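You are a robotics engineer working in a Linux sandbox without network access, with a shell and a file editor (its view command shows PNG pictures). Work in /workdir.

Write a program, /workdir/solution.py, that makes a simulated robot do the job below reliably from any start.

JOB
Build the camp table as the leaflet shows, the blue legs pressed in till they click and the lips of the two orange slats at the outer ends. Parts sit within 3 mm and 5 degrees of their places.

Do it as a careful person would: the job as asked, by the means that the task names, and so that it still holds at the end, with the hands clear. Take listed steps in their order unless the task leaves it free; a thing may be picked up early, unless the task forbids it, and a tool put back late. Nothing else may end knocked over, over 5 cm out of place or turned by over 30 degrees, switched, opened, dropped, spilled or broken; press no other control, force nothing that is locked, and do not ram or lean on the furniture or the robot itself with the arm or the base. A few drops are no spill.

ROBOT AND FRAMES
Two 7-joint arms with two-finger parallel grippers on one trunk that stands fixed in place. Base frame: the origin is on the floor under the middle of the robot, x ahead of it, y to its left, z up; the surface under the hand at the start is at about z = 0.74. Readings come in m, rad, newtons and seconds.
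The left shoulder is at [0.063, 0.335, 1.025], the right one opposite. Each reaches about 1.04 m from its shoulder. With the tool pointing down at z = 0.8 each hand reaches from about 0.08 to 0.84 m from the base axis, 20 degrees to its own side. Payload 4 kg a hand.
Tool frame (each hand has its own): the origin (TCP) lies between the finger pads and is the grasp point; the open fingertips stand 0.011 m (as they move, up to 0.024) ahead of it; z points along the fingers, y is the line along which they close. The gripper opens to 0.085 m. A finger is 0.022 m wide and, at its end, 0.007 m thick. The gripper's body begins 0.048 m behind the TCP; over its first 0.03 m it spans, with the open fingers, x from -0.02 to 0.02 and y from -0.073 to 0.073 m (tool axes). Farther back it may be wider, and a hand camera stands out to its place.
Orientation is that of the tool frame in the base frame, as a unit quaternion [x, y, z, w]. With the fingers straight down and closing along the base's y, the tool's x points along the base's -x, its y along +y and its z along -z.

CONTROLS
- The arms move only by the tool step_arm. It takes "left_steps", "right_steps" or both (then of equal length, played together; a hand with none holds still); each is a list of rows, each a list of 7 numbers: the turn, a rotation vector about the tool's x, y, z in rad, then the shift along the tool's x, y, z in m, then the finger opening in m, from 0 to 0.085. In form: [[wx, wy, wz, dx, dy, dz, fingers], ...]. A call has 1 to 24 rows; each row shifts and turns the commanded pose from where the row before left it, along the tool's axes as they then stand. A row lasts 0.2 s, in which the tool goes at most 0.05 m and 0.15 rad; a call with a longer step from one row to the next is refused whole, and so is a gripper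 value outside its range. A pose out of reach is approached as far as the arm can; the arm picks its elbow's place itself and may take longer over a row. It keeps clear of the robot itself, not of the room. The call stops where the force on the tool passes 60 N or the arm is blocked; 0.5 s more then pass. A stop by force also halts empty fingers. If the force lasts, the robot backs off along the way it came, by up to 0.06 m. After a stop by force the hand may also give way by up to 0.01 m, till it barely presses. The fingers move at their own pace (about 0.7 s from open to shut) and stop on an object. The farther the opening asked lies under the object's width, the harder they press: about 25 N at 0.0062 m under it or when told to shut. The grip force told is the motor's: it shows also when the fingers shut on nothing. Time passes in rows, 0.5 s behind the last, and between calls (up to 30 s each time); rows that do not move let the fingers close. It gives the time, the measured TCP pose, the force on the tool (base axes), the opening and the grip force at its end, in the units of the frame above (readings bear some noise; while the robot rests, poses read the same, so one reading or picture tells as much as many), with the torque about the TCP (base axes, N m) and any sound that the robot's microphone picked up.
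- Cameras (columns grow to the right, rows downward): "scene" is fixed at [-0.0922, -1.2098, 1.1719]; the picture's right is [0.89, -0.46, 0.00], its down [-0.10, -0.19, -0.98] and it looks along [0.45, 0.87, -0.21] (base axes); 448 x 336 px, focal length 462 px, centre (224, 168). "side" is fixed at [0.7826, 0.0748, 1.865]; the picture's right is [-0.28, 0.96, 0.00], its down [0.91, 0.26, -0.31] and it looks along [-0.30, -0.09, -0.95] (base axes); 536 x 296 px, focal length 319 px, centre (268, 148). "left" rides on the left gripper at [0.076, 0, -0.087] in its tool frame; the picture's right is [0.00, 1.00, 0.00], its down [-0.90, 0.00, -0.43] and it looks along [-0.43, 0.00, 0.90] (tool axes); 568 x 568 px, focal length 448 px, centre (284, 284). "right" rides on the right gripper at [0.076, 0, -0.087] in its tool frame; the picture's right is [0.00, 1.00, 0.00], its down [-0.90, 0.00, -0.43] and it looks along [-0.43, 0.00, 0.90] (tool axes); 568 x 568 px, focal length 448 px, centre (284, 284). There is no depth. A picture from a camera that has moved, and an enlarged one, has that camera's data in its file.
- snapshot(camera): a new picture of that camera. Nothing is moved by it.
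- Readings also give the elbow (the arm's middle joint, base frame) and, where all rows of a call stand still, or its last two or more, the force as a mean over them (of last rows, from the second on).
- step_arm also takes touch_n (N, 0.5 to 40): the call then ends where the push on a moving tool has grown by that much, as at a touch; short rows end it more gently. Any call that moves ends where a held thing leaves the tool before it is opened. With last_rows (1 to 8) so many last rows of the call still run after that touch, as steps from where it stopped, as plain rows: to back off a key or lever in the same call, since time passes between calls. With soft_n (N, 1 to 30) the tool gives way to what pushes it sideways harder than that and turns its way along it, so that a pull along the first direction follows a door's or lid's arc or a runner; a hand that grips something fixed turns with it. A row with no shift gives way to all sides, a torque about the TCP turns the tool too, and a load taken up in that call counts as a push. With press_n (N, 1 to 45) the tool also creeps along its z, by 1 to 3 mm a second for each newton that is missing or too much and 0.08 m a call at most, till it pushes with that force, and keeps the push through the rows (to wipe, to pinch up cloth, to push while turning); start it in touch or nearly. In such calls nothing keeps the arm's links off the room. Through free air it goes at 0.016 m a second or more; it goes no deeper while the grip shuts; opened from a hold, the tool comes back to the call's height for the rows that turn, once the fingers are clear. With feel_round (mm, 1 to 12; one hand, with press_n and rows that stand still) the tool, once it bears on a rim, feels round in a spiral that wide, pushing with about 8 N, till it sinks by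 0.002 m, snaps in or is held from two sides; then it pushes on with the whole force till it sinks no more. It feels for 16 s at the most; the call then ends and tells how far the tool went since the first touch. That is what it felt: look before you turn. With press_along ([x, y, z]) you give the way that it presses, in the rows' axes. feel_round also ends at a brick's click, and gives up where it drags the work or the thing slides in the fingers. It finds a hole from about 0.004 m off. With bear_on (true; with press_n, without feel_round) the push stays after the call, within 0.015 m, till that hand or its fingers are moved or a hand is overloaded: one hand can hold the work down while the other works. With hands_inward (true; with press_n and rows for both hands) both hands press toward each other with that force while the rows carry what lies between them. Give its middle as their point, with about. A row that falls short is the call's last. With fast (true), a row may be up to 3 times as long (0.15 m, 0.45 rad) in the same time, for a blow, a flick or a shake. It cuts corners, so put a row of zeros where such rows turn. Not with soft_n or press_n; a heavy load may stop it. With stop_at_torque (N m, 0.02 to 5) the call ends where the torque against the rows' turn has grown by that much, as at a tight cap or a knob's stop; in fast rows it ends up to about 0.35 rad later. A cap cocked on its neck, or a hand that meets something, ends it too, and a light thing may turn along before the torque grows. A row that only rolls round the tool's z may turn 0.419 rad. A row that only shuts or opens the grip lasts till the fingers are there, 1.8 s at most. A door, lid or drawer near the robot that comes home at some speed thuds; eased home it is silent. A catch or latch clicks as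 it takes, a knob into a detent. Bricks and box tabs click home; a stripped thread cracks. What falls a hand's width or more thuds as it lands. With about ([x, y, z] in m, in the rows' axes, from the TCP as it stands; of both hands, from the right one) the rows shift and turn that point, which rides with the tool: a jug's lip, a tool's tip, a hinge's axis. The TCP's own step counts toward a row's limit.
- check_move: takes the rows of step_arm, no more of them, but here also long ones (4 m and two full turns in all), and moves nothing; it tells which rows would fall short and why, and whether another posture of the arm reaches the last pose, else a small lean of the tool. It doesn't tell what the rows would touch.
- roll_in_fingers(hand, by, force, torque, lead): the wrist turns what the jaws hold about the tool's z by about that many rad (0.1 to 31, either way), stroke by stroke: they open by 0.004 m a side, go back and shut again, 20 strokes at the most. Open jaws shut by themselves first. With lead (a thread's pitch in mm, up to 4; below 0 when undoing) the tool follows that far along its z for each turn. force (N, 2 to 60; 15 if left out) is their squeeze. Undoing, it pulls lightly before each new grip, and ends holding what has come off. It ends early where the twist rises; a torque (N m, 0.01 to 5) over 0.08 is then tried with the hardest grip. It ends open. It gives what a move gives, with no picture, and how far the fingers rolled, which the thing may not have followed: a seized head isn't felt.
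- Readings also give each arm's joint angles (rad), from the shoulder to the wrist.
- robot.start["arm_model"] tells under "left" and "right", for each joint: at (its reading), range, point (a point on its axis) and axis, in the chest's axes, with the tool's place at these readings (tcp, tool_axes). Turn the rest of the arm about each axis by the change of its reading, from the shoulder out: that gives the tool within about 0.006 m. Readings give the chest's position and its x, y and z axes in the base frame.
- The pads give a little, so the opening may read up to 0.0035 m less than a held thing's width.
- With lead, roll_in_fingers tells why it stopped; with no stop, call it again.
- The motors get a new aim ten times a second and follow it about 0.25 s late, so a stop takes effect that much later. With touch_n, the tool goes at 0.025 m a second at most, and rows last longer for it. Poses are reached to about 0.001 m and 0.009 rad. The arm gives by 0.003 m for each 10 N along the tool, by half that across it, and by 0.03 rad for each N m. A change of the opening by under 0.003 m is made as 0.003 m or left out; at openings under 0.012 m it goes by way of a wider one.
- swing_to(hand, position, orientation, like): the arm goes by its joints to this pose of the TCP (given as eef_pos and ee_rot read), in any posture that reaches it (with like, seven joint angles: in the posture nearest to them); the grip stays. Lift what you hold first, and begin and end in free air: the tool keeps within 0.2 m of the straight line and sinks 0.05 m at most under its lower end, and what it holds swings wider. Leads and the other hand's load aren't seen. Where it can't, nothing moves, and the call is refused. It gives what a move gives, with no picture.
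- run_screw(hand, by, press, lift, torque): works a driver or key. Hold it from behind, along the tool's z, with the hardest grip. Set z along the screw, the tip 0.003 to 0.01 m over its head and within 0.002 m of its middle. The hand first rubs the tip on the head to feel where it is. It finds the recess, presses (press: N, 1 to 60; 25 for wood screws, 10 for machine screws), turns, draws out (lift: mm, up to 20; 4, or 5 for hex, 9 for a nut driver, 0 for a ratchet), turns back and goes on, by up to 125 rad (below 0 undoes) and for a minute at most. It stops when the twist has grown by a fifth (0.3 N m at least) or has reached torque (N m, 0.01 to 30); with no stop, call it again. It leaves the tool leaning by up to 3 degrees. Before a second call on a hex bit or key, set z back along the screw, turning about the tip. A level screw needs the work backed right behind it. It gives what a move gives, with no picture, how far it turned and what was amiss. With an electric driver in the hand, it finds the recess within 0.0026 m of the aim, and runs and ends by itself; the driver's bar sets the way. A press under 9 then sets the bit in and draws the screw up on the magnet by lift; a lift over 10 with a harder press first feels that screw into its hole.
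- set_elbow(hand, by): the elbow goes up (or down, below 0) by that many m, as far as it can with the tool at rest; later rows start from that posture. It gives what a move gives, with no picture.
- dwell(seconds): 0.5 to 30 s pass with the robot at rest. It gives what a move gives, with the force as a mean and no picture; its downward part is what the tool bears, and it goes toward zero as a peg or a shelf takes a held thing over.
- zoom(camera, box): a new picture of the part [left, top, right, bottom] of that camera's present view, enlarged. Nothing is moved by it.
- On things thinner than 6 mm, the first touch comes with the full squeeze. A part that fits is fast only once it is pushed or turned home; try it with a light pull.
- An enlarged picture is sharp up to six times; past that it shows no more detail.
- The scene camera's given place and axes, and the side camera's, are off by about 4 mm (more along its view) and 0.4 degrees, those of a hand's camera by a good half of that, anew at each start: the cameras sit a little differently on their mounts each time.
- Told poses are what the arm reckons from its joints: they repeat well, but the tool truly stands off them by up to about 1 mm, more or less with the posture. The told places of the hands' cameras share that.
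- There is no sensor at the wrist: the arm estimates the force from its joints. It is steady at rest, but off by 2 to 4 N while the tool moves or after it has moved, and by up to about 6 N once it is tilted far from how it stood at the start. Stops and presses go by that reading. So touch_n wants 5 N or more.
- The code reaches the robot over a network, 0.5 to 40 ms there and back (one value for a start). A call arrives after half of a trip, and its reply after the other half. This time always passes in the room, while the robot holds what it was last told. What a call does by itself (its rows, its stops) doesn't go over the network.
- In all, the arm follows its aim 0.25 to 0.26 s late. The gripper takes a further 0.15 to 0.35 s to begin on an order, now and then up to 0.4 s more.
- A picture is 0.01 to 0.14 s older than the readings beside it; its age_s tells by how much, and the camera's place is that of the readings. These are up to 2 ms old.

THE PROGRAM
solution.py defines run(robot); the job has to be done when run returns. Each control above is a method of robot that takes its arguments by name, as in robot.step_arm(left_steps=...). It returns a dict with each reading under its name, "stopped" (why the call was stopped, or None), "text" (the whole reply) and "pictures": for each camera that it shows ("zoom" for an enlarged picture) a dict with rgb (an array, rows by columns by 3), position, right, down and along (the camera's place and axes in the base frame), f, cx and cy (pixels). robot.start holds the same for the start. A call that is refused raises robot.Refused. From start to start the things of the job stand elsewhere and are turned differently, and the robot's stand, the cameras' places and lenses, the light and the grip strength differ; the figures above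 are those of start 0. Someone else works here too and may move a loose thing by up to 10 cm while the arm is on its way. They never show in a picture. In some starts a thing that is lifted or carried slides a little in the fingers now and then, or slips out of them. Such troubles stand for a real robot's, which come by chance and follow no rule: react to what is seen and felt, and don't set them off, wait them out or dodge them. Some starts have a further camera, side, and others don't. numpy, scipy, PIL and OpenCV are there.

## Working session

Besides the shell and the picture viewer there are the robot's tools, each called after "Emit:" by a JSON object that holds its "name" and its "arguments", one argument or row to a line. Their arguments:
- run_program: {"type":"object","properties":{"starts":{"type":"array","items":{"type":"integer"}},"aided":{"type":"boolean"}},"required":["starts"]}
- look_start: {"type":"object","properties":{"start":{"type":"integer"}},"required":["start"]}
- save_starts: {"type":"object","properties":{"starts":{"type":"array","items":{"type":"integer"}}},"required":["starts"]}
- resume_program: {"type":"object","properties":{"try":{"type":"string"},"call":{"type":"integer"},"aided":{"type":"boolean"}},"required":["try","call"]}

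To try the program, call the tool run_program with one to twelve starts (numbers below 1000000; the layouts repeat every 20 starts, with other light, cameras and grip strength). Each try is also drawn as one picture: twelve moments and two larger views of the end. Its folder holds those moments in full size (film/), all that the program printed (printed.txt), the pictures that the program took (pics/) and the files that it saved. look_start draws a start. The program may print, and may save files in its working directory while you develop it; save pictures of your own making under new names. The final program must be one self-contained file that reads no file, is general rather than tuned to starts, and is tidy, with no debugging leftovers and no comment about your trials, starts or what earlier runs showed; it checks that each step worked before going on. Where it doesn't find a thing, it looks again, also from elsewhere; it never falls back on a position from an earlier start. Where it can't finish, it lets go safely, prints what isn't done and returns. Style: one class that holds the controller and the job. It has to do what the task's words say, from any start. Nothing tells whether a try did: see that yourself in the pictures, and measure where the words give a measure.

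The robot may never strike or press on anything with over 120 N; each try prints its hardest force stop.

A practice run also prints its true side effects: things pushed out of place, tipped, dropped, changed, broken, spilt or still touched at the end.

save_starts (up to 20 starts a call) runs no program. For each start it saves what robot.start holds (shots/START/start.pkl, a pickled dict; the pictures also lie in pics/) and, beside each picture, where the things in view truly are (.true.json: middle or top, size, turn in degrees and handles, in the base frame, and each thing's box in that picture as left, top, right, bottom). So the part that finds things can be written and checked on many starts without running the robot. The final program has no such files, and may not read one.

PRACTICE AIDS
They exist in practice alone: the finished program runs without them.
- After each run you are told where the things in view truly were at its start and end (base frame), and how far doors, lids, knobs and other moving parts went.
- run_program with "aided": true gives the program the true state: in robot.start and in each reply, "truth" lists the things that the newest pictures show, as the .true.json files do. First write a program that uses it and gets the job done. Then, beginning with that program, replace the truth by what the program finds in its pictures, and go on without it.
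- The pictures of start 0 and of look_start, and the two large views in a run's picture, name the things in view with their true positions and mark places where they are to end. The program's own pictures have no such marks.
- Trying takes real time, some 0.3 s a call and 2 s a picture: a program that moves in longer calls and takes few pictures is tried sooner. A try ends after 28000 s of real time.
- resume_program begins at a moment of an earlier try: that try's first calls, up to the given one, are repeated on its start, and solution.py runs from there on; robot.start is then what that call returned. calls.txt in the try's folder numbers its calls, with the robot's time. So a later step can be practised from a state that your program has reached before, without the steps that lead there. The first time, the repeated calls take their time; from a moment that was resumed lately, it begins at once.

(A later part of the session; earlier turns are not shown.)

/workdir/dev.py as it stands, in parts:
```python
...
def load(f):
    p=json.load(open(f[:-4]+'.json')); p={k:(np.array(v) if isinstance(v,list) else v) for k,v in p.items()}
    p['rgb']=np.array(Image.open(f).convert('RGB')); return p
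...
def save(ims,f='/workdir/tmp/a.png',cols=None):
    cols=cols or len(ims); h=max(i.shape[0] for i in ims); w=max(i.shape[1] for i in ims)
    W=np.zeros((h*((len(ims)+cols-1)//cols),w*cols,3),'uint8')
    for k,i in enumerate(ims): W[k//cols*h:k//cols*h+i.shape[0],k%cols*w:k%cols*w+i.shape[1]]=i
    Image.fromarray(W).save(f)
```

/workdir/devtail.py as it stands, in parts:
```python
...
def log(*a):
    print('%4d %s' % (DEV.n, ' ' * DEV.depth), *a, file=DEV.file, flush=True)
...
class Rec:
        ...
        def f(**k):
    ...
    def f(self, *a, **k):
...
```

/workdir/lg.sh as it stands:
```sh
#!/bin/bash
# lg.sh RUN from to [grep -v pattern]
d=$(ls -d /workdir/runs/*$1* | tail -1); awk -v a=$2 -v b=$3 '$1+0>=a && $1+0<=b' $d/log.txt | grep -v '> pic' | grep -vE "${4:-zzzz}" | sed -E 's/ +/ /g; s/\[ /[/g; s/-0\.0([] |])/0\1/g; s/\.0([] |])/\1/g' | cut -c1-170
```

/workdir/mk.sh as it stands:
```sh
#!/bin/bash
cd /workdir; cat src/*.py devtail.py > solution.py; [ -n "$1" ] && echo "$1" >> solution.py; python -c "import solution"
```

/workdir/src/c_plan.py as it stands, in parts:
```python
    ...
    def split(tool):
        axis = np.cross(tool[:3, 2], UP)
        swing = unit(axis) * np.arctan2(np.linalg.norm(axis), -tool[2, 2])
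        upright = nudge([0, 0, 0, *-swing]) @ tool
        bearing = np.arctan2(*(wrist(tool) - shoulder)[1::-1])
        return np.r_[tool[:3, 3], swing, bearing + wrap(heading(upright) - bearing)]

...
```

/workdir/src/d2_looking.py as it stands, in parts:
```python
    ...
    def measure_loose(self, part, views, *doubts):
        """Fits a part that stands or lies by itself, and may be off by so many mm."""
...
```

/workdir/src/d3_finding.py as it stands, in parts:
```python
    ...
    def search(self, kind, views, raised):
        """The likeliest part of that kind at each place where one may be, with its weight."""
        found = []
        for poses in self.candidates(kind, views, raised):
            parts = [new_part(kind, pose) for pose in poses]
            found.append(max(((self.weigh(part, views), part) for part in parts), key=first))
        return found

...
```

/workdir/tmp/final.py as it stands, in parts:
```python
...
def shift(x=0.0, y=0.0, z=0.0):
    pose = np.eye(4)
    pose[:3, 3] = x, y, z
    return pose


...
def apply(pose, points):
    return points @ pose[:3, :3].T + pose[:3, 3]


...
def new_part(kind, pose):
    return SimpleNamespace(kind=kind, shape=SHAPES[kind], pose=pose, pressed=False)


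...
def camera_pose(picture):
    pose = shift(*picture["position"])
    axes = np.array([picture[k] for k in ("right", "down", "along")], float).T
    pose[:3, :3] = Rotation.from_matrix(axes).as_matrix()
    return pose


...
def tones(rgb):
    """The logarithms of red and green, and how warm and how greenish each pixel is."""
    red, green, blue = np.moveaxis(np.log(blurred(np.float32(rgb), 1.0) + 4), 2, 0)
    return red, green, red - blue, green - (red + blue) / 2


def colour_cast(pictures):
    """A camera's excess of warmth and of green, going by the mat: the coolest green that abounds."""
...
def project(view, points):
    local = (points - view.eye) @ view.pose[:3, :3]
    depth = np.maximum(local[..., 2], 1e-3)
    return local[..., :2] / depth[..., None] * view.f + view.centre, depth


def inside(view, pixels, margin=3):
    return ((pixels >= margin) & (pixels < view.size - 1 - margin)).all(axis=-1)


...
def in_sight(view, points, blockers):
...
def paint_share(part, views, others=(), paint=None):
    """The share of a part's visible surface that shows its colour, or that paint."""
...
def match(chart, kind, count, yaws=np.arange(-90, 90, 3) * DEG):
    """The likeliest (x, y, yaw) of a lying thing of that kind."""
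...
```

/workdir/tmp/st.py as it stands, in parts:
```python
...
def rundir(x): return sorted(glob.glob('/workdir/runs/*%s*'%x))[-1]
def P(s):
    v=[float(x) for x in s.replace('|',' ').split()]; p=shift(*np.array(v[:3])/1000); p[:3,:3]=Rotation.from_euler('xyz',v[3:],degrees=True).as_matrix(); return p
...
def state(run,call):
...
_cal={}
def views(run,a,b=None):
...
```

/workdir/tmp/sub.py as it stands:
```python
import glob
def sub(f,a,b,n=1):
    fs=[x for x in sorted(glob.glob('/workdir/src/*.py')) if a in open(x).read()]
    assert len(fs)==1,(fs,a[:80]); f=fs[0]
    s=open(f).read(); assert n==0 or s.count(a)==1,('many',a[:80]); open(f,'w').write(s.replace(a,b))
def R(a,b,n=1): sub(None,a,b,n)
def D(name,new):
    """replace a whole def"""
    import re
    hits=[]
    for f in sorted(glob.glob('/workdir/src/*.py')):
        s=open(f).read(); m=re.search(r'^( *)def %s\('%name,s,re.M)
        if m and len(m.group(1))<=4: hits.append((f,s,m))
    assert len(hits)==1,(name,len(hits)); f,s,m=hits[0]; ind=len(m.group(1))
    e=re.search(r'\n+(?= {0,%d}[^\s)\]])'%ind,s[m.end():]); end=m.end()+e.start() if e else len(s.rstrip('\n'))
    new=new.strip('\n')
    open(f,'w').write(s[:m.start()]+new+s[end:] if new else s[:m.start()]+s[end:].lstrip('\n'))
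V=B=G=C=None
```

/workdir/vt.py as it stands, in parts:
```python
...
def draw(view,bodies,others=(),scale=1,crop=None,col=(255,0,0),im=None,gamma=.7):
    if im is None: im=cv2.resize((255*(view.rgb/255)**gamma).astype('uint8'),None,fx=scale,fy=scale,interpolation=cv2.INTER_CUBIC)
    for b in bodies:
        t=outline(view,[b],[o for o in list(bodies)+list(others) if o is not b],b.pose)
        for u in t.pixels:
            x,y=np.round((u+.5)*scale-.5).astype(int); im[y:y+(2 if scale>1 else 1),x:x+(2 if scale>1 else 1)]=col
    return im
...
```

View /workdir/tmp/a.png

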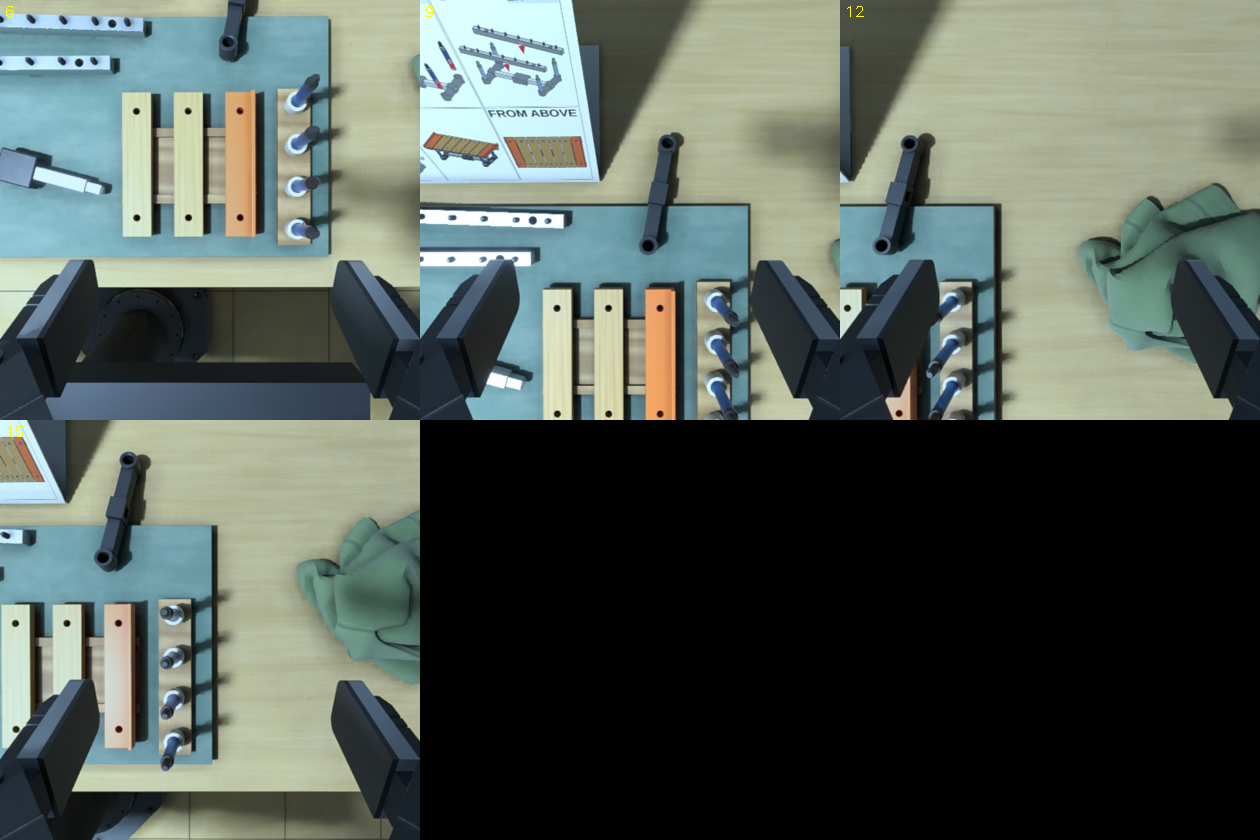

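```bash
cd /workdir/tmp; cat > t.py <<'EOF'
from st import *
import st
run='031_start177'
V=views(run,0,34)
print(st._cal[run]['right'][1],st._cal[run]['left'][1])
b=state(run,61)
for y in (-141,-209,309,445):
    p=new_part('bamboo',P('467 %d 769|0 0 0'%y))
    print(y,'%.2f'%paint_share(p,V,b.parts if y<0 else []),['%.2f'%paint_share(p,[v]) for v in V])
    for v in V[:7]:
        pt=np.array([[.467+dx,y/1000,.775] for dx in (-.04,0,.04)]); px=project(v,pt)[0]
        if inside(v,px).all() and in_sight(v,pt,v.cover).all():
            T=tones(v.rgb); u=px.astype(int); print('   ',v.n,v.rgb[u[:,1],u[:,0]].tolist(),T[2][u[:,1],u[:,0]].round(2).tolist(),T[3][u[:,1],u[:,0]].round(2).tolist())
v=V[0]
for x,y in ((.4,0.0),(.5,-.06),(.38,-.1),(.62,-.15),(.6,-.38),(.45,-.47)):
    u=project(v,np.array([[x,y,.755]]))[0].astype(int)[0]
    if inside(v,u): T=tones(v.rgb); print((x,y),v.rgb[u[1],u[0]],'%.2f %.2f'%(T[2][u[1],u[0]],T[3][u[1],u[0]]))
EOF
python t.py 2>&1 | cut -c1-220
```

```text
(np.float32(0.23475417), np.float32(0.0012215599)) (np.float32(-0.11761131), np.float32(-0.014114954))
-141 0.36 ['0.00', '0.00', '0.00', '0.00', '0.00', '0.00', '1.00', '1.00', '0.00', '0.00']
    6 [[215, 234, 207], [213, 230, 197], [214, 229, 193]] [0.03999999910593033, 0.07999999821186066, 0.10000000149011612] [0.10000000149011612, 0.10999999940395355, 0.11999999731779099]
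    9 [[221, 224, 187], [223, 229, 194], [223, 229, 196]] [0.1599999964237213, 0.14000000059604645, 0.11999999731779099] [0.10000000149011612, 0.09000000357627869, 0.09000000357627869]
    15 [[212, 235, 222], [211, 235, 218], [212, 234, 214]] [-0.03999999910593033, -0.029999999329447746, -0.009999999776482582] [0.07999999821186066, 0.09000000357627869, 0.09000000357627869]
    25 [[159, 135, 97], [228, 202, 148], [236, 215, 163]] [0.47999998927116394, 0.41999998688697815, 0.3700000047683716] [0.09000000357627869, 0.09000000357627869, 0.09000000357627869]
-209 0.24 ['0.00', '0.00', '0.00', '0.00', '0.23', '0.00', '1.00', '1.00', '0.00', '0.00']
    6 [[213, 226, 191], [211, 221, 182], [211, 221, 182]] [0.10999999940395355, 0.14000000059604645, 0.15000000596046448] [0.10999999940395355, 0.11999999731779099, 0.11999999731779099]
    9 [[212, 214, 174], [212, 214, 175], [214, 217, 179]] [0.1899999976158142, 0.1899999976158142, 0.17000000178813934] [0.10000000149011612, 0.10000000149011612, 0.10000000149011612]
    18 [[242, 254, 238], [242, 255, 228], [243, 255, 221]] [0.019999999552965164, 0.05999999865889549, 0.09000000357627869] [0.05999999865889549, 0.07999999821186066, 0.10000000149011612]
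    25 [[121, 101, 73], [177, 152, 107], [201, 173, 126]] [0.5, 0.49000000953674316, 0.46000000834465027] [0.07999999821186066, 0.09000000357627869, 0.07999999821186066]
309 0.99 ['0.00', '0.00', '0.00', '0.00', '0.00', '0.98', '0.00', '0.00', '1.00', '1.00']
    22 [[240, 236, 210], [239, 233, 201], [238, 229, 194]] [0.12999999523162842, 0.18000000715255737, 0.20000000298023224] [0.05000000074505806, 0.05999999865889549, 0.05999999865889549]
445 0.93 ['0.00', '0.00', '0.00', '0.00', '0.00', '1.00', '0.00', '0.00', '1.00', '0.81']
    22 [[240, 237, 208], [238, 234, 199], [239, 233, 196]] [0.15000000596046448, 0.18000000715255737, 0.20000000298023224] [0.05999999865889549, 0.07000000029802322, 0.07000000029802322]
(0.4, 0.0) [135 190 205] -0.40 0.13
(0.5, -0.06) [139 191 206] -0.38 0.12
(0.38, -0.1) [126 177 191] -0.40 0.13
(0.62, -0.15) [133 182 194] -0.37 0.12
(0.6, -0.38) [108 159 171] -0.44 0.15
(0.45, -0.47) [148 152 123] 0.17 0.12
```

```bash
cd /workdir/tmp; cat > cast.py <<'EOF'
from st import *
out={}
for d in sorted(glob.glob('/workdir/runs/*')):
    try:
        L=[l for l in open(d+'/log.txt') if '  mat [' in l]
        mat=P(re.findall(r'\[([^\]\[|]*\|[^\]]*)\]',L[0])[0])
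        fs=sorted([f for f in glob.glob(d+'/pics/*.png') if '/000_' not in f],key=lambda f:int(f.split('/')[-1].split('_')[0]))
        if not os.path.exists(d+'/rec.pkl') or len(fs)<10 or not all(f.endswith('right.png') for f in fs[:5]) or not all(f.endswith('left.png') for f in fs[5:10]): continue
    except Exception as e: continue
    pts=apply(mat,np.array([(x,y,0) for x in np.arange(-.15,.151,.005) for y in np.arange(-.42,.421,.005)]))
    for h,F in (('right',fs[:5]),('left',fs[5:10])):
        Q=[load(f) for f in F]; W=[];small=[]
        for p in Q:
            v=SimpleNamespace(pose=camera_pose(p),eye=np.array(p['position']),f=p['f'],centre=np.array([p['cx'],p['cy']]),size=np.array(p['rgb'].shape[1::-1]))
            u=project(v,pts)[0]; u=u[inside(v,u)&(u[:,1]<330)].astype(int); T=tones(p['rgb']); W.append(np.stack([t[u[:,1],u[:,0]] for t in T],1)); small.append(np.stack([t[::4,::4].ravel() for t in T],1))
        W=np.vstack(W); W=W[(W[:,1]>np.log(70))&(W[:,1]<np.log(235))&(W[:,3]>0.03)]
        c,b=np.histogram(W[:,2],np.arange(-.8,.6,.02)); c=ndimage.gaussian_filter1d(c.astype(float),2); m=np.abs(W[:,2]-b[c.argmax()]-.01)<.1
        out[d.split('/')[-1],h]=(np.median(W[m,2])+.1,np.median(W[m,3])-.1,colour_cast(Q),np.vstack(small).astype(np.float16))
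pickle.dump(out,open('cast.pkl','wb'))
print(len(out)); E=np.array([(v[0],v[1],*v[2]) for v in out.values()]); print(np.percentile(E,[0,5,50,95,100],axis=0).round(3).tolist())
for k,v in out.items():
    if abs(v[0]-v[2][0])>.05 or abs(v[1]-v[2][1])>.015: print(k,'%.2f %.3f | %.2f %.3f'%(v[0],v[1],*v[2]))
EOF
timeout 550 python cast.py
```

```text
212
[[-0.306, -0.046, -0.226, -0.045], [-0.107, -0.033, -0.107, -0.033], [-0.001, -0.012, -0.0, -0.013], [0.096, 0.008, 0.098, 0.008], [0.147, 0.031, 0.235, 0.021]]
('031_start177', 'right') -0.31 0.031 | 0.23 0.001
```

```bash
cd /workdir/tmp; cat > t.py <<'EOF'
import pickle,numpy as np
D=pickle.load(open('cast.pkl','rb')); R=[]
def est(S,q):
    _,green,warmth,tint=S.astype(np.float32).T
    mat=(tint>0.045)&(tint<0.18)&(green>np.log(70))&(green<np.log(235))
    w0=np.percentile(np.where(mat,warmth,9),q)
    mat&=np.abs(warmth-w0)<0.12
    w1=np.median(warmth[mat])
    return w1+.1,np.median(tint[mat])-.1
for k,v in D.items():
    _,green,warmth,tint=v[3].astype(np.float32).T
    mat=(tint>0.045)&(tint<0.18)&(green>np.log(70))&(green<np.log(235))
    c,b=np.histogram(warmth[mat],np.arange(-.6,.2,.02)); near=np.abs(b[:-1]+.01-(v[0]-.1))<.1
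    R.append((c[near].max()/c.max(),np.mean(mat&(np.abs(warmth-v[0]+.1)<.12)),np.mean(mat&(warmth<v[0]-.1-.12)),*[est(v[3],q)[0]-v[0] for q in (4,5,6,8)],est(v[3],5)[1]-v[1],v[2][0]-v[0]))
R=np.array(R); np.set_printoptions(suppress=True,linewidth=200); print(np.percentile(R,[0,1,5,50,95,99,100],axis=0).round(3))
EOF
python t.py
```

```text
[[ 0.292  0.088  0.    -0.007 -0.007 -0.007 -0.007 -0.002 -0.007]
 [ 1.     0.092  0.    -0.003 -0.003 -0.003 -0.003 -0.002 -0.003]
 [ 1.     0.107  0.    -0.002 -0.002 -0.002 -0.002 -0.001 -0.002]
 [ 1.     0.204  0.     0.     0.     0.     0.     0.    -0.   ]
 [ 1.     0.284  0.     0.003  0.003  0.003  0.003  0.001  0.003]
 [ 1.     0.294  0.     0.004  0.004  0.004  0.004  0.002  0.004]
 [ 1.     0.298  0.     0.005  0.005  0.005  0.005  0.003  0.54 ]]
```

```bash
cd /workdir && cat > tmp/e6.py <<'EOF'
exec(open('/workdir/tmp/sub.py').read())
D('colour_cast','''
def colour_cast(pictures):
    """A camera's excess of warmth and of green, going by the mat: the coolest green that abounds."""
    _, green, warmth, tint = tones(np.vstack([picture["rgb"] for picture in pictures]))
    mat = (tint > 0.045) & (tint < 0.18) & (green > np.log(70)) & (green < np.log(235))
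    mat &= np.abs(warmth - np.percentile(np.where(mat, warmth, 9), 4)) < 0.12
    return (np.median(warmth[mat]) + 0.10, np.median(tint[mat]) - 0.10) if mat.any() else (0, 0)
''')
EOF
python tmp/e6.py && ./mk.sh; grep -E 'SETBACK|fill \(rail' runs/031_start176/log.txt runs/031_start179/log.txt | sed 's/  */ /g' | cut -c1-100
```

```text
runs/031_start176/log.txt: 46 SETBACK the spine left the right hand
runs/031_start176/log.txt: 295 fill (rail,-1) t=471 clock=390
runs/031_start176/log.txt: 391 SETBACK the rail does not go in
runs/031_start176/log.txt: 393 fill (rail,-1) t=597 clock=509
runs/031_start176/log.txt: 445 SETBACK the rail does not go in
runs/031_start176/log.txt: 479 fill (rail,-1) t=732 clock=596
runs/031_start176/log.txt: 549 SETBACK the rail does not go in
runs/031_start176/log.txt: 616 fill (rail,-1) t=907 clock=759
runs/031_start176/log.txt: 673 fill (rail,1) t=964 clock=840
runs/031_start179/log.txt: 259 fill (rail,-1) t=420 clock=355
runs/031_start179/log.txt: 306 fill (rail,1) t=484 clock=407
runs/031_start179/log.txt: 452 SETBACK the frame is no longer where it was
runs/031_start179/log.txt: 493 SETBACK the frame is no longer where it was
```

```bash
cd /workdir && ./lg.sh 031_start176 303 375 'sfit|weight' | cut -c1-135 | head -70; echo; ./lg.sh 031_start179 440 456 'sfit|weight' | cut -c1-135 | head -30;  ./lg.sh 031_start179 488 494 'sfit|weight' | cut -c1-135 | head -12
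```

```text
 305 > r 4 [398.1 174.3 1010.8|-179.8 -25.1 -0.2] F [-0.2 -1.6 -0.3] w 84.7 q7 -1.19 
 307 fit spine+6 v4 [507 95.8 767|0 0 88.8] d [-0.1 1.2 0. ] 0 n7122 s0.52 x0.51 
 307 fit spine v4 [506.7 95.7 767|0 0 88.8] d [-0.3 -0.1 -0. ] 0 n1903 s0.59 x0.56 
 307 fit skid+2 v4 [509.1 201.9 767|0 0 -1.9] d [0.2 0.3 0. ] 0.4 n2607 s0.54 x0.54 
 307 fit skid+2 v4 [504.7 -10.8 767|0 0 -0.6] d [0.3 -0.2 0. ] 0.2 n2601 s0.52 x0.49 
 307 square_up 
 308 > r 1 [398.1 174.4 1009.9|-179.8 -25 -0.2] F [-0.3 -1.6 -0.3] w 0 q7 -1.19 
 309 > r 8 [504.6 -42.7 834.2|-179.9 0 -1] F [-0.3 -1.3 0.4] w 0 q7 -0.52 
 310 > r 1 [504.6 -43.2 814.2|-179.9 0 -1] F [-0.3 -1.1 0.5] w 0 q7 -0.52 
 311 > r 4 [504.4 -43.2 784.2|-179.9 0 -1] F [0.2 -1.1 0.4] w 0 q7 -0.52 
 312 > l 1 [359.3 520.2 1019.8|-179.8 -0.3 17.1] F [1.4 -1.4 -1. ] w 0 q7 0.24 
 313 > l 10 [509.3 235.6 835|-179.8 0.1 -0.9] F [0.8 -1.1 -0.1] w 0 q7 -0.38 
 314 > l 1 [508.4 235.3 814.5|-179.8 0.2 -1] F [1. -1. -0.8] w 0 q7 -0.39 
 315 > l 4 [509.1 235 785|-179.8 0.2 -0.9] F [0.6 -1.2 0.8] w 0 q7 -0.41 
 316 > l 12 [508.6 223.9 785.5|-179.5 0.1 -0.9] F [2. 5.6 -1.2] w 0 q7 -0.46 
 316 > r 12 [504.6 -33.8 784.1|179.9 0 -1] F [0. -5.8 1.7] w 0 q7 -0.53 
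 317 > l 3 [509 232.5 785.2|-179.8 0.1 -0.9] F [1.2 -1.1 0.5] w 0 q7 -0.44 
 317 > r 3 [504.1 -42.6 784|-179.9 -0.1 -1] F [0.2 -0.6 0.9] w 0 q7 -0.52 
 318 > l 3 [508.7 231.6 914.8|-179.8 0 -1] F [0.5 0.5 -0.1] w 0 q7 -0.36 
 319 > r 3 [503.9 -42.3 915.1|-179.9 -0.1 -1] F [0.3 -1.5 -0.5] w 0 q7 -0.54 
 319 inspect 
 320 > l 9 [359.4 519.5 1019.4|179.8 -0.1 17.1] F [1.8 -1.3 1.4] w 0 q7 0.26 
 321 > r 4 [397 14.2 1010.1|-179.7 -25.2 -0.4] F [-0.3 -0.3 -0.3] w 85.3 q7 -1.21 
 324 > r 4 [537.5 14.5 1009.8|179.9 -25 -0.2] F [0.4 -0.6 0.9] w 85.3 q7 -0.85 
 327 > r 4 [537.3 174.6 1009.1|179.9 -25.1 -0.1] F [0.1 -1.3 -0.7] w 85.3 q7 -0.96 
 330 > r 4 [396.4 174.3 1010|-180 -25.2 -0.1] F [1.3 0.3 0.4] w 85.3 q7 -1.22 
 332 fit spine+6 v4 [506.9 95.3 767|0 0 88.7] d [0.2 0.8 0. ] 0.2 n7082 s0.54 x0.53 
 332 fit spine v4 [506.8 95.2 767|0 0 88.7] d [-0.1 -0.1 -0. ] 0.1 n1890 s0.61 x0.56 
 332 fit skid+2 v4 [509.4 200.3 767|0 0 -1.3] d [0.1 0.1 0. ] 0 n2594 s0.53 x0.53 
 332 fit skid+2 v4 [504.4 -9.8 767|0 0 -1.3] d [0. -0.1 0. ] 0.1 n2601 s0.51 x0.49 
 332 plan_any 2 items 1 items 
 332 plan_any = plan(left 0.4 way[0 0 17.6|180 0 0]38)
 333 > r 18 [359.7 -520.3 1019.4|-179.8 -0.1 -17.2] F [0.1 0.2 0.6] w 85.3 q7 0.50 
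 333 take left rail[665 85.1 764.5|0.8 0 -90] way[0 0 17.6|180 0 0]38 
 334 > l 15 [663.7 86 892.7|-179.4 0 -90.1] F [1.8 -0.3 -1.5] w 38.1 q7 0.98 
 336 fit rail v1 [664 85.9 764.1|0.6 -0.1 -90] d [-1. 0.8 -0.4] 0.2 n465 s0.68 x0.56 
 337 > l 2 [663.7 85.4 820.9|-179.4 0.1 -90.1] F [1.1 -0.6 -1.3] w 38.1 q7 0.95 
 339 fit rail v1 [664 95 764|0.6 0.3 -90] d [0. 9.1 -0.1] 0.4 n393 s0.49 x0.22 
 339 fit rail v2 [664 95.1 763.9|0.5 0.3 -90] d [-0. 0.1 -0.1] 0.1 n877 s0.31 x0.16 
 339 fit rail v2 [664 85.9 764.3|0.5 -0.1 -90] d [-0. -9.1 0.3] 0.3 n862 s0.46 x0.23 
 339 fit rail v2 [663.9 96.5 765.6|90.2 0.2 -90] d [-0.1 1.5 1.6] 0.4 n715 s0.26 x0.02 BAD
 339 fit rail v2 [664 86.2 764.2|-179.5 -0.3 -90] d [-0. -8.7 0.2] 0.5 n195 s0.77 x0.59 
 339 fit rail v2 [657.1 92.9 763.8|-88.8 0.3 -90.1] d [-7. -2. -0.1] 0.6 n1022 s0.26 x0.03 BAD
 339 fit rail v2 [664 128 764.2|0.5 0.2 -90] d [-0. -9. 0.1] 0.1 n953 s0.38 x0.20 
 339 fit rail v2 [664 52.6 764.2|0.5 0.1 -90] d [-0. -0.4 0.4] 0.1 n796 s0.33 x0.17 
 340 > l 1 [662.9 94.6 813.6|-179.5 0 -90.1] F [1.6 -0.6 -0.5] w 38.1 q7 0.96 
 341 > l 4 [663.3 95.3 781.3|-179.4 0.1 -90.1] F [0.5 0. -0.8] w 38.1 q7 0.95 
 342 > l 1 [663.3 95.3 781.4|-179.4 0.1 -90.1] F [0.9 0.3 -0.2] w 18 q7 0.95 
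 342 take = True
 343 > l 3 [663.6 95 812.5|-179.5 0 -90.1] F [2.1 0.1 -1.9] w 18 q7 0.95 
 343 insert left (rail,-1) [0 0 0|0 0 180] 
 343 line_up left (rail,-1) [0 0 0|0 0 180] [0. 0. 23.] 
 344 > l 10 [436.8 96.8 913.9|-180 0 -91.5] F [1.8 -0.2 -0.9] w 18 q7 0.70 
 346 fit rail v1 [436.2 97.3 895.6|-0.1 0.5 -91.6] d [0.2 0.4 -0.3] 0.5 n270 s0.49 x0.26 
 346 fit spine+6 v1 [505.4 95.7 767|0 0 88.7] d [-1.4 0.5 -0. ] 0 n979 s0.51 x0.47 
 347 > l 1 [434.5 96.3 894.3|-179.8 -0.6 -91.5] F [1.7 0.2 -1.7] w 18 q7 0.69 
 348 > l 1 [434.9 96.1 888.6|-179.8 -0.6 -91.5] F [1.5 -0.7 0.6] w 18 q7 0.68 
 350 fit rail v1 [434.4 96.9 870.8|0.2 -0.1 -91.6] d [0. 0.1 -0.1] 0 n270 s0.48 x0.24 
 350 fit spine+6 v2 [505.5 95.7 767|0 0 88.7] d [0.1 -0. -0. ] 0 n1812 s0.50 x0.47 
 351 > l 1 [435.7 96.6 888.6|-179.8 -0.6 -91.5] F [1.4 -0.3 0. ] w 18 q7 0.68 
 353 fit rail v1 [435.3 97.2 870.8|0.2 -0.2 -91.5] d [-0. -0.1 0.1] 0.1 n270 s0.49 x0.23 
 353 fit spine+6 v2 [505.5 95.6 767|0 0 88.8] d [0. -0.1 -0. ] 0 n1810 s0.50 x0.46 
 353 feed left [-0. -0. -1000.] 0.013 0.01 
 354 > l 5 [436.4 96.8 877.2|-179.8 0 -91.5] F [2.4 -1.3 3.7] w 18 q7 0.66 
 355 > l 3 [435.9 97.1 866.7|-179.8 0 -91.5] F [0.9 -1.5 2.6] w 18 q7 0.65 
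 355 feed = True
 357 fit rail v1 [435.3 97.2 849.6|0.4 8.9 -91.4] d [-0.2 -0.6 0.6] 8.5 n256 s0.47 x0.26 
 358 > l 4 [435.8 97.4 889.4|-179.7 -0.7 -91.5] F [1.3 -0.2 -2.5] w 18 q7 0.69 
 358 line_up left (rail,-1) [0 0 0|0 0 180] [0. 0. 23.] 
 359 > l 2 [435.8 99.5 913.3|179.9 -8.8 -91.5] F [-0.2 0. -1.3] w 18 q7 0.84 

 440 > l 8 [381.1 416.5 898.3|179.8 11.8 0.1] F [0.1 0.8 0.1] w 57.5 q7 0.22 
 442 fit bamboo v1 [355.9 416 769.8|-0.1 -0.1 0] d [0.4 0.2 0.9] 0.1 n195 s0.81 x0.73 
 443 > l 2 [367.7 416.7 831.1|179.8 12.1 -0.4] F [0.5 0.4 1.1] w 57.5 q7 0.22 
 445 fit bamboo v1 [355.6 416.2 769.9|-0.2 0 0] d [-0.3 0.2 0.1] 0.1 n143 s0.65 x0.62 
 445 fit bamboo v2 [355.9 416.2 770|-0.1 -0.1 0] d [0.2 -0.1 0.1] 0.1 n338 s0.72 x0.70 
 446 > l 1 [366 416.3 823.5|179.8 12 -0.4] F [-0.3 0.1 2.3] w 57.5 q7 0.22 
 447 > l 4 [359.4 416 792.3|179.8 12.1 -0.4] F [-0.1 1.7 0.6] w 57.5 q7 0.22 
 448 > l 1 [359 415.9 792.4|179.8 12.1 -0.4] F [-0.2 1.8 0.8] w 38 q7 0.22 
 448 take = True
 449 > l 3 [358.6 415.6 821.7|179.8 12.1 -0.4] F [0. 0.5 0.1] w 38 q7 0.22 
 449 insert left (bamboo,2) [0 0 0|0 0 0] 
 449 line_up left (bamboo,2) [0 0 0|0 0 0] [0. 0. 18.] 
 450 > l 11 [361.8 173.4 928.5|179.8 12.1 -0.4] F [-1. 0.7 -1.3] w 38 q7 -0.39 
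 452 fit bamboo v1 [357.5 173.5 906.1|-0.2 0.1 -0.2] d [-0.6 0.1 -0.7] 0.3 n139 s0.79 x0.56 
 452 fit spine+10 v1 [359.4 88.5 766.8|0 0 89.8] d [-0.2 -0.7 0. ] 0.1 n252 s0.28 x0.30 BAD
 452 fit spine+10 v1 [359.4 88.5 766.8|0 0 89.8] d [-0.2 -0.7 0. ] 0.1 n252 s0.28 x0.31 BAD
 452 SETBACK the frame is no longer where it was
 452 withdraw 
 453 > l 1 [361.7 173.4 928.6|179.8 12.1 -0.4] F [-1.3 0.9 -0.8] w 38 q7 -0.39 
 454 > l 3 [361.5 173.6 968.4|179.8 12.1 -0.4] F [-1.3 -0.4 -2. ] w 38 q7 -0.40 
 454 fill (bamboo,2) t=668 clock=579
 454 insert left (bamboo,2) [0 0 0|0 0 0] 
 454 line_up left (bamboo,2) [0 0 0|0 0 0] [0. 0. 18.] 
 455 > l 1 [363.1 173.9 929|-180 11.9 0.1] F [-1. -0.5 -1. ] w 38 q7 -0.40 
 488 > l 4 [355.5 -170.4 791.9|-179.9 -0.2 0] F [0.1 1.5 2.3] w 57.5 q7 -1.16 
 489 > l 1 [355.5 -170.4 791.8|-179.9 -0.2 0] F [0.2 1.5 2.3] w 38 q7 -1.16 
 489 take = True
 490 > l 3 [355.4 -170.4 821.1|-179.9 -0.2 0] F [0.4 1.3 -1.1] w 38 q7 -1.16 
 490 insert left (bamboo,-1) [0 0 0|0 0 180] 
 490 line_up left (bamboo,-1) [0 0 0|0 0 180] [0. 0. 18.] 
 491 > l 10 [357 47.6 927.8|179.9 -0.2 0] F [-0.5 -0.3 -0.2] w 38 q7 -0.85 
 493 fit bamboo v1 [357.4 47.3 905.3|0.1 0.5 -0.1] d [0.3 0. -1. ] 0.7 n108 s0.67 x0.61 
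 493 fit spine+11 v1 [359.4 89.2 766.8|0 0 89.9] d [-0.4 0.6 0. ] 0.1 n685 s0.28 x0.28 BAD
 493 fit spine+11 v1 [359.3 89.2 766.8|0 0 89.9] d [-0.4 0.6 0. ] 0.1 n685 s0.29 x0.28 BAD
 493 SETBACK the frame is no longer where it was
 493 withdraw 
```

```bash
cd /workdir/tmp; cat > t.py <<'EOF'
from st import *
run='031_start176'
V=views(run,[336,339,346])
A=new_part('rail',P('664 85.9 764.1|0.6 -0.1 -90'))
ims=[draw(v,[A],scale=1) if i<2 else v.rgb for i,v in enumerate(V)]
W=views('031_start179',[452,493])
Image.fromarray(np.vstack([np.hstack([ims[0],ims[1],V[1].rgb]),np.hstack([ims[2],W[0].rgb,W[1].rgb])])).resize((1400,933)).save('a.png')
EOF
python t.py
```

```text
(no output)
```

View /workdir/tmp/a.png

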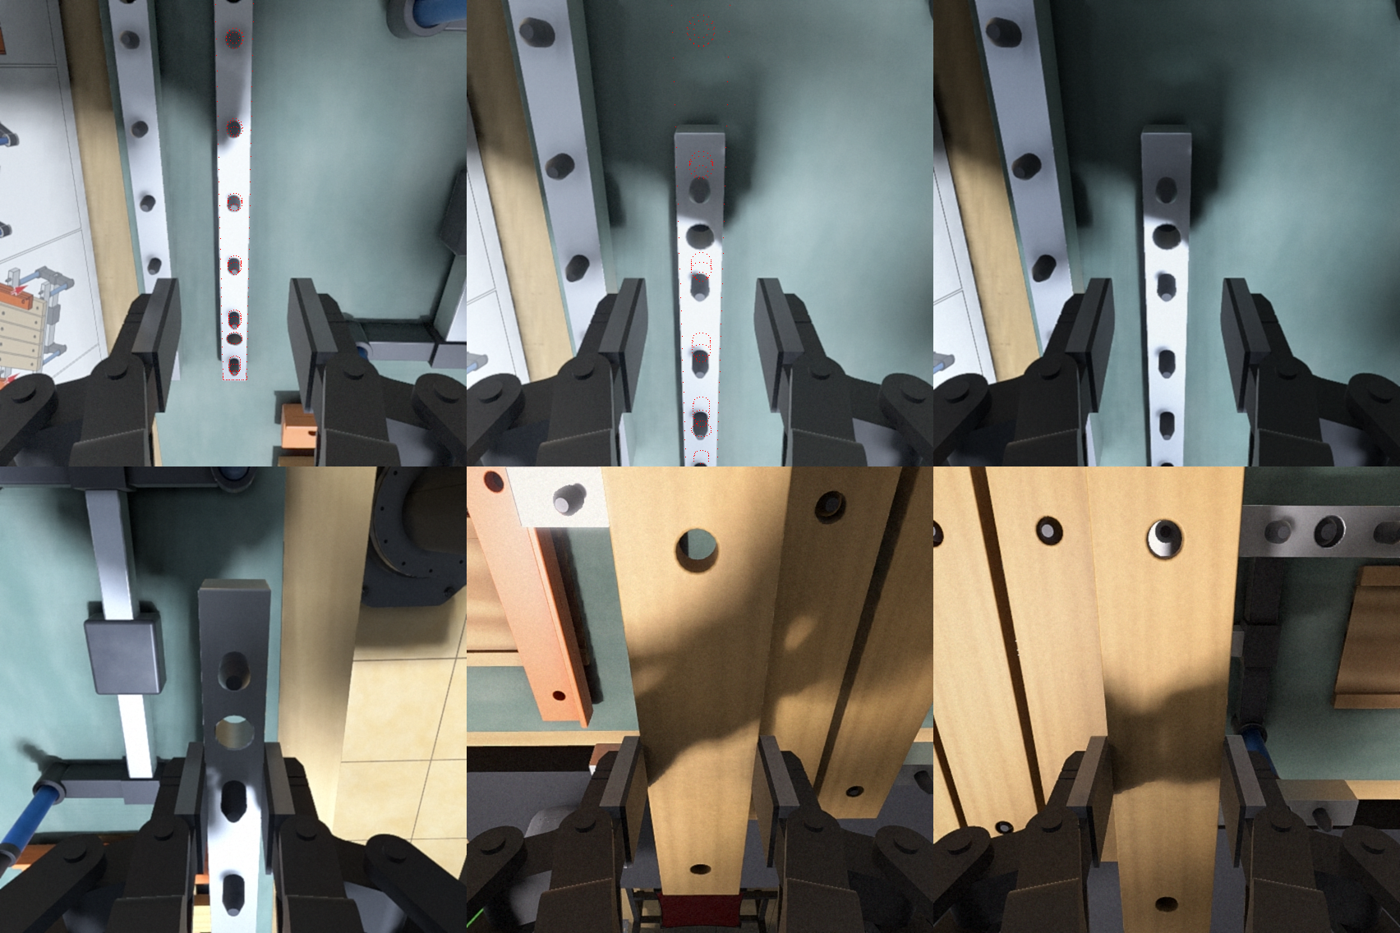

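```bash
cd /workdir/tmp && cat > t.py <<'EOF'
from st import *
import glob
def test(run):
    L=open(rundir(run)+'/log.txt').read().splitlines()
    b=None
    for i,l in enumerate(L):
        m=re.match(r'\s*(\d+)\s+take (\w+) rail',l)
        if not m: continue
        n=int(m.group(1)); f=[x for x in L[i:i+14] if 'fit rail v2' in x]
        if not f: continue
        k=int(f[0].split()[0]); pose=P(re.search(r'\[([^\]]*)\]',f[0]).group(1))
        b=b or state(run,70)
        V=views(run,[k]); part=new_part('rail',pose); b.parts=[part]; out=[]
        for d in (-2,-1,0,1,2):
            part.pose=pose@shift(d*.042); r=b.measure_loose(part,V,3); out.append(r.evidence)
        print(run[-3:],n,'up%.1f'%pose[2,2],np.round(out).astype(int).tolist(),'%.2f'%(max(out[:2]+out[3:])/out[2]),end=' | ')
    print()
for r in sorted(glob.glob('/workdir/runs/03[01]_*')): test(r.split('/')[-1])
EOF
timeout 570 python t.py
```

```text
157 306 up1.0 [93, 120, 158, 143, 116] 0.91 | 157 350 up1.0 [111, 111, 142, 91, 70] 0.78 | 
158 300 up1.0 [121, 146, 164, 133, 105] 0.89 | 158 347 up1.0 [96, 121, 123, 118, 83] 0.98 | 
160 362 up1.0 [103, 105, 132, 86, 65] 0.80 | 160 409 up1.0 [136, 164, 183, 148, 113] 0.90 | 
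162 336 up1.0 [86, 108, 135, 117, 94] 0.87 | 162 383 up1.0 [71, 91, 119, 99, 78] 0.83 | 
163 296 up1.0 [120, 149, 166, 138, 104] 0.89 | 163 340 up0.0 [40, 41, 69, 33, 12] 0.60 | 163 356 up0.7 [46, 68, 112, 86, 86] 0.77 | 
164 269 up1.0 [103, 129, 156, 142, 112] 0.91 | 164 320 up1.0 [78, 100, 155, 124, 123] 0.80 | 
165 262 up1.0 [88, 115, 134, 101, 77] 0.86 | 165 311 up1.0 [87, 112, 131, 97, 70] 0.85 | 
167 347 up1.0 [103, 134, 158, 112, 85] 0.85 | 167 391 up1.0 [151, 174, 126, 97, 77] 1.38 | 167 522 up1.0 [117, 156, 148, 125, 96] 1.05 | 167 658 up1.0 [120, 160, 153, 125, 96] 1.05 | 167 792 up1.0 [118, 160, 151, 126, 96] 1.06 | 167 915 up1.0 [120, 160, 155, 129, 99] 1.03 | 167 1010 up1.0 [120, 150, 173, 126, 96] 0.87 | 
168 294 up1.0 [154, 154, 179, 130, 96] 0.86 | 168 344 up1.0 [136, 166, 187, 143, 112] 0.89 | 
169 299 up1.0 [80, 103, 126, 112, 87] 0.89 | 169 345 up1.0 [76, 101, 117, 91, 74] 0.87 | 
170 308 up1.0 [136, 138, 166, 113, 88] 0.83 | 170 352 up1.0 [118, 139, 157, 114, 86] 0.88 | 
171 285 up1.0 [85, 102, 140, 101, 69] 0.73 | 171 334 up1.0 [75, 91, 119, 86, 58] 0.76 | 
172 308 up1.0 [100, 134, 173, 157, 130] 0.91 | 172 361 up1.0 [103, 132, 149, 117, 91] 0.89 | 
173 277 up1.0 [136, 164, 184, 137, 101] 0.89 | 173 326 up1.0 [139, 164, 186, 139, 103] 0.88 | 173 373 up1.0 [143, 142, 170, 119, 83] 0.84 | 
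174 257 up1.0 [93, 116, 140, 129, 100] 0.92 | 174 303 up1.0 [87, 107, 133, 117, 91] 0.88 | 
175 254 up1.0 [100, 125, 156, 135, 107] 0.87 | 175 300 up1.0 [92, 116, 147, 125, 96] 0.85 | 
176 333 up1.0 [139, 101, 99, 93, 63] 1.40 | 176 491 up1.0 [143, 108, 109, 93, 61] 1.31 | 176 628 up1.0 [142, 104, 105, 90, 56] 1.36 | 176 635 up1.0 [104, 148, 132, 118, 89] 1.12 | 176 642 up1.0 [115, 138, 154, 128, 98] 0.90 | 176 685 up1.0 [124, 126, 156, 108, 75] 0.81 | 

178 283 up1.0 [131, 161, 182, 145, 112] 0.89 | 178 330 up1.0 [79, 107, 160, 130, 130] 0.81 | 
179 271 up1.0 [73, 98, 111, 85, 67] 0.88 | 179 319 up1.0 [112, 137, 152, 121, 89] 0.90 | 
180 283 up1.0 [106, 137, 153, 125, 98] 0.89 | 180 327 up1.0 [132, 164, 178, 149, 115] 0.92 | 
181 340 up1.0 [102, 124, 168, 127, 91] 0.75 | 181 385 up1.0 [102, 121, 160, 111, 80] 0.75 | 
182 306 up1.0 [84, 107, 143, 127, 102] 0.89 | 182 353 up1.0 [125, 153, 166, 137, 106] 0.92 | 
183 320 up1.0 [124, 152, 167, 138, 106] 0.91 | 183 363 up0.0 [54, 53, 88, 45, 21] 0.61 | 183 379 up0.7 [45, 69, 110, 81, 78] 0.73 | 
```

```bash
cd /workdir/tmp && cat > t.py <<'EOF'
import glob,re,numpy as np,collections
S=collections.defaultdict(list)
for d in sorted(glob.glob('/workdir/runs/0[23]*')):
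    if int(d.split('/')[-1][:3])<22: continue
    try: L=open(d+'/log.txt').read().splitlines()
    except: continue
    for i,l in enumerate(L):
        m=re.match(r'\s*(\d+)\s+take (left|right) (\w+)\[',l)
        if not m: continue
        f=[]
        for x in L[i+1:i+22]:
            if ' take' in x or 'SETBACK' in x: break
            if ' fit %s v1'%m.group(3) in x: f.append(x)
        if len(f)<2 or 'BAD' in f[1]: continue
        g=lambda x:(float(re.search(r' s([\d.]+)',x).group(1)),float(re.search(r' x([\d.]+)',x).group(1)),np.linalg.norm(np.array(re.search(r' d \[([^\]]*)\]',x).group(1).split(),float)))
        a,b=g(f[0]),g(f[1]); S[m.group(3)].append((b[1]/max(a[1],.01),b[1],b[2],b[0]/a[0],d[-12:].replace('start','')+':'+m.group(1)))
for k,v in S.items():
    A=np.array([x[:4] for x in v]); print(k,len(v),'xratio',np.percentile(A[:,0],[0,1,5,50]).round(2),'x',np.percentile(A[:,1],[0,1,5,50]).round(2),'d',np.percentile(A[:,2],[50,95,99,100]).round(1))
    print('    ',[(x[4],*np.round(x[:3],2).tolist()) for x in v if x[0]<.5 or x[2]>3.5][:12])
EOF
python t.py
```

```text
Traceback (most recent call last):
  File "/workdir/tmp/t.py", line 16, in <module>
    a,b=g(f[0]),g(f[1]); S[m.group(3)].append((b[1]/max(a[1],.01),b[1],b[2],b[0]/a[0],d[-12:].replace('start','')+':'+m.group(1)))
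        ~^^^^^^
  File "/workdir/tmp/t.py", line 15, in <lambda>
    g=lambda x:(float(re.search(r' s([\d.]+)',x).group(1)),float(re.search(r' x([\d.]+)',x).group(1)),np.linalg.norm(np.array(re.search(r' d \[([^\]]*)\]',x).group(1).split(),float)))
                                                                 ^^^^^^^^^^^^^^^^^^^^^^^^^^^^^^^^
AttributeError: 'NoneType' object has no attribute 'group'
```

```bash
cd /workdir && wc -l src/*.py && cat tmp/t.py && ls runs | tail -5
```

```text
   339 src/a_geometry.py
   416 src/b_vision.py
   201 src/c_plan.py
   249 src/d1_moving.py
   123 src/d2_looking.py
   243 src/d3_finding.py
   250 src/d4_places.py
   208 src/d5_handling.py
   264 src/d6_job.py
  2293 total
import glob,re,numpy as np,collections
S=collections.defaultdict(list)
for d in sorted(glob.glob('/workdir/runs/0[23]*')):
    if int(d.split('/')[-1][:3])<22: continue
    try: L=open(d+'/log.txt').read().splitlines()
    except: continue
    for i,l in enumerate(L):
        m=re.match(r'\s*(\d+)\s+take (left|right) (\w+)\[',l)
        if not m: continue
        f=[]
        for x in L[i+1:i+22]:
            if ' take' in x or 'SETBACK' in x: break
            if ' fit %s v1'%m.group(3) in x: f.append(x)
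        if len(f)<2 or 'BAD' in f[1]: continue
        g=lambda x:(float(re.search(r' s([\d.]+)',x).group(1)),float(re.search(r' x([\d.]+)',x).group(1)),np.linalg.norm(np.array(re.search(r' d \[([^\]]*)\]',x).group(1).split(),float)))
        a,b=g(f[0]),g(f[1]); S[m.group(3)].append((b[1]/max(a[1],.01),b[1],b[2],b[0]/a[0],d[-12:].replace('start','')+':'+m.group(1)))
for k,v in S.items():
    A=np.array([x[:4] for x in v]); print(k,len(v),'xratio',np.percentile(A[:,0],[0,1,5,50]).round(2),'x',np.percentile(A[:,1],[0,1,5,50]).round(2),'d',np.percentile(A[:,2],[50,95,99,100]).round(1))
    print('    ',[(x[4],*np.round(x[:3],2).tolist()) for x in v if x[0]<.5 or x[2]>3.5][:12])
031_start179
031_start180
031_start181
031_start182
031_start183
```

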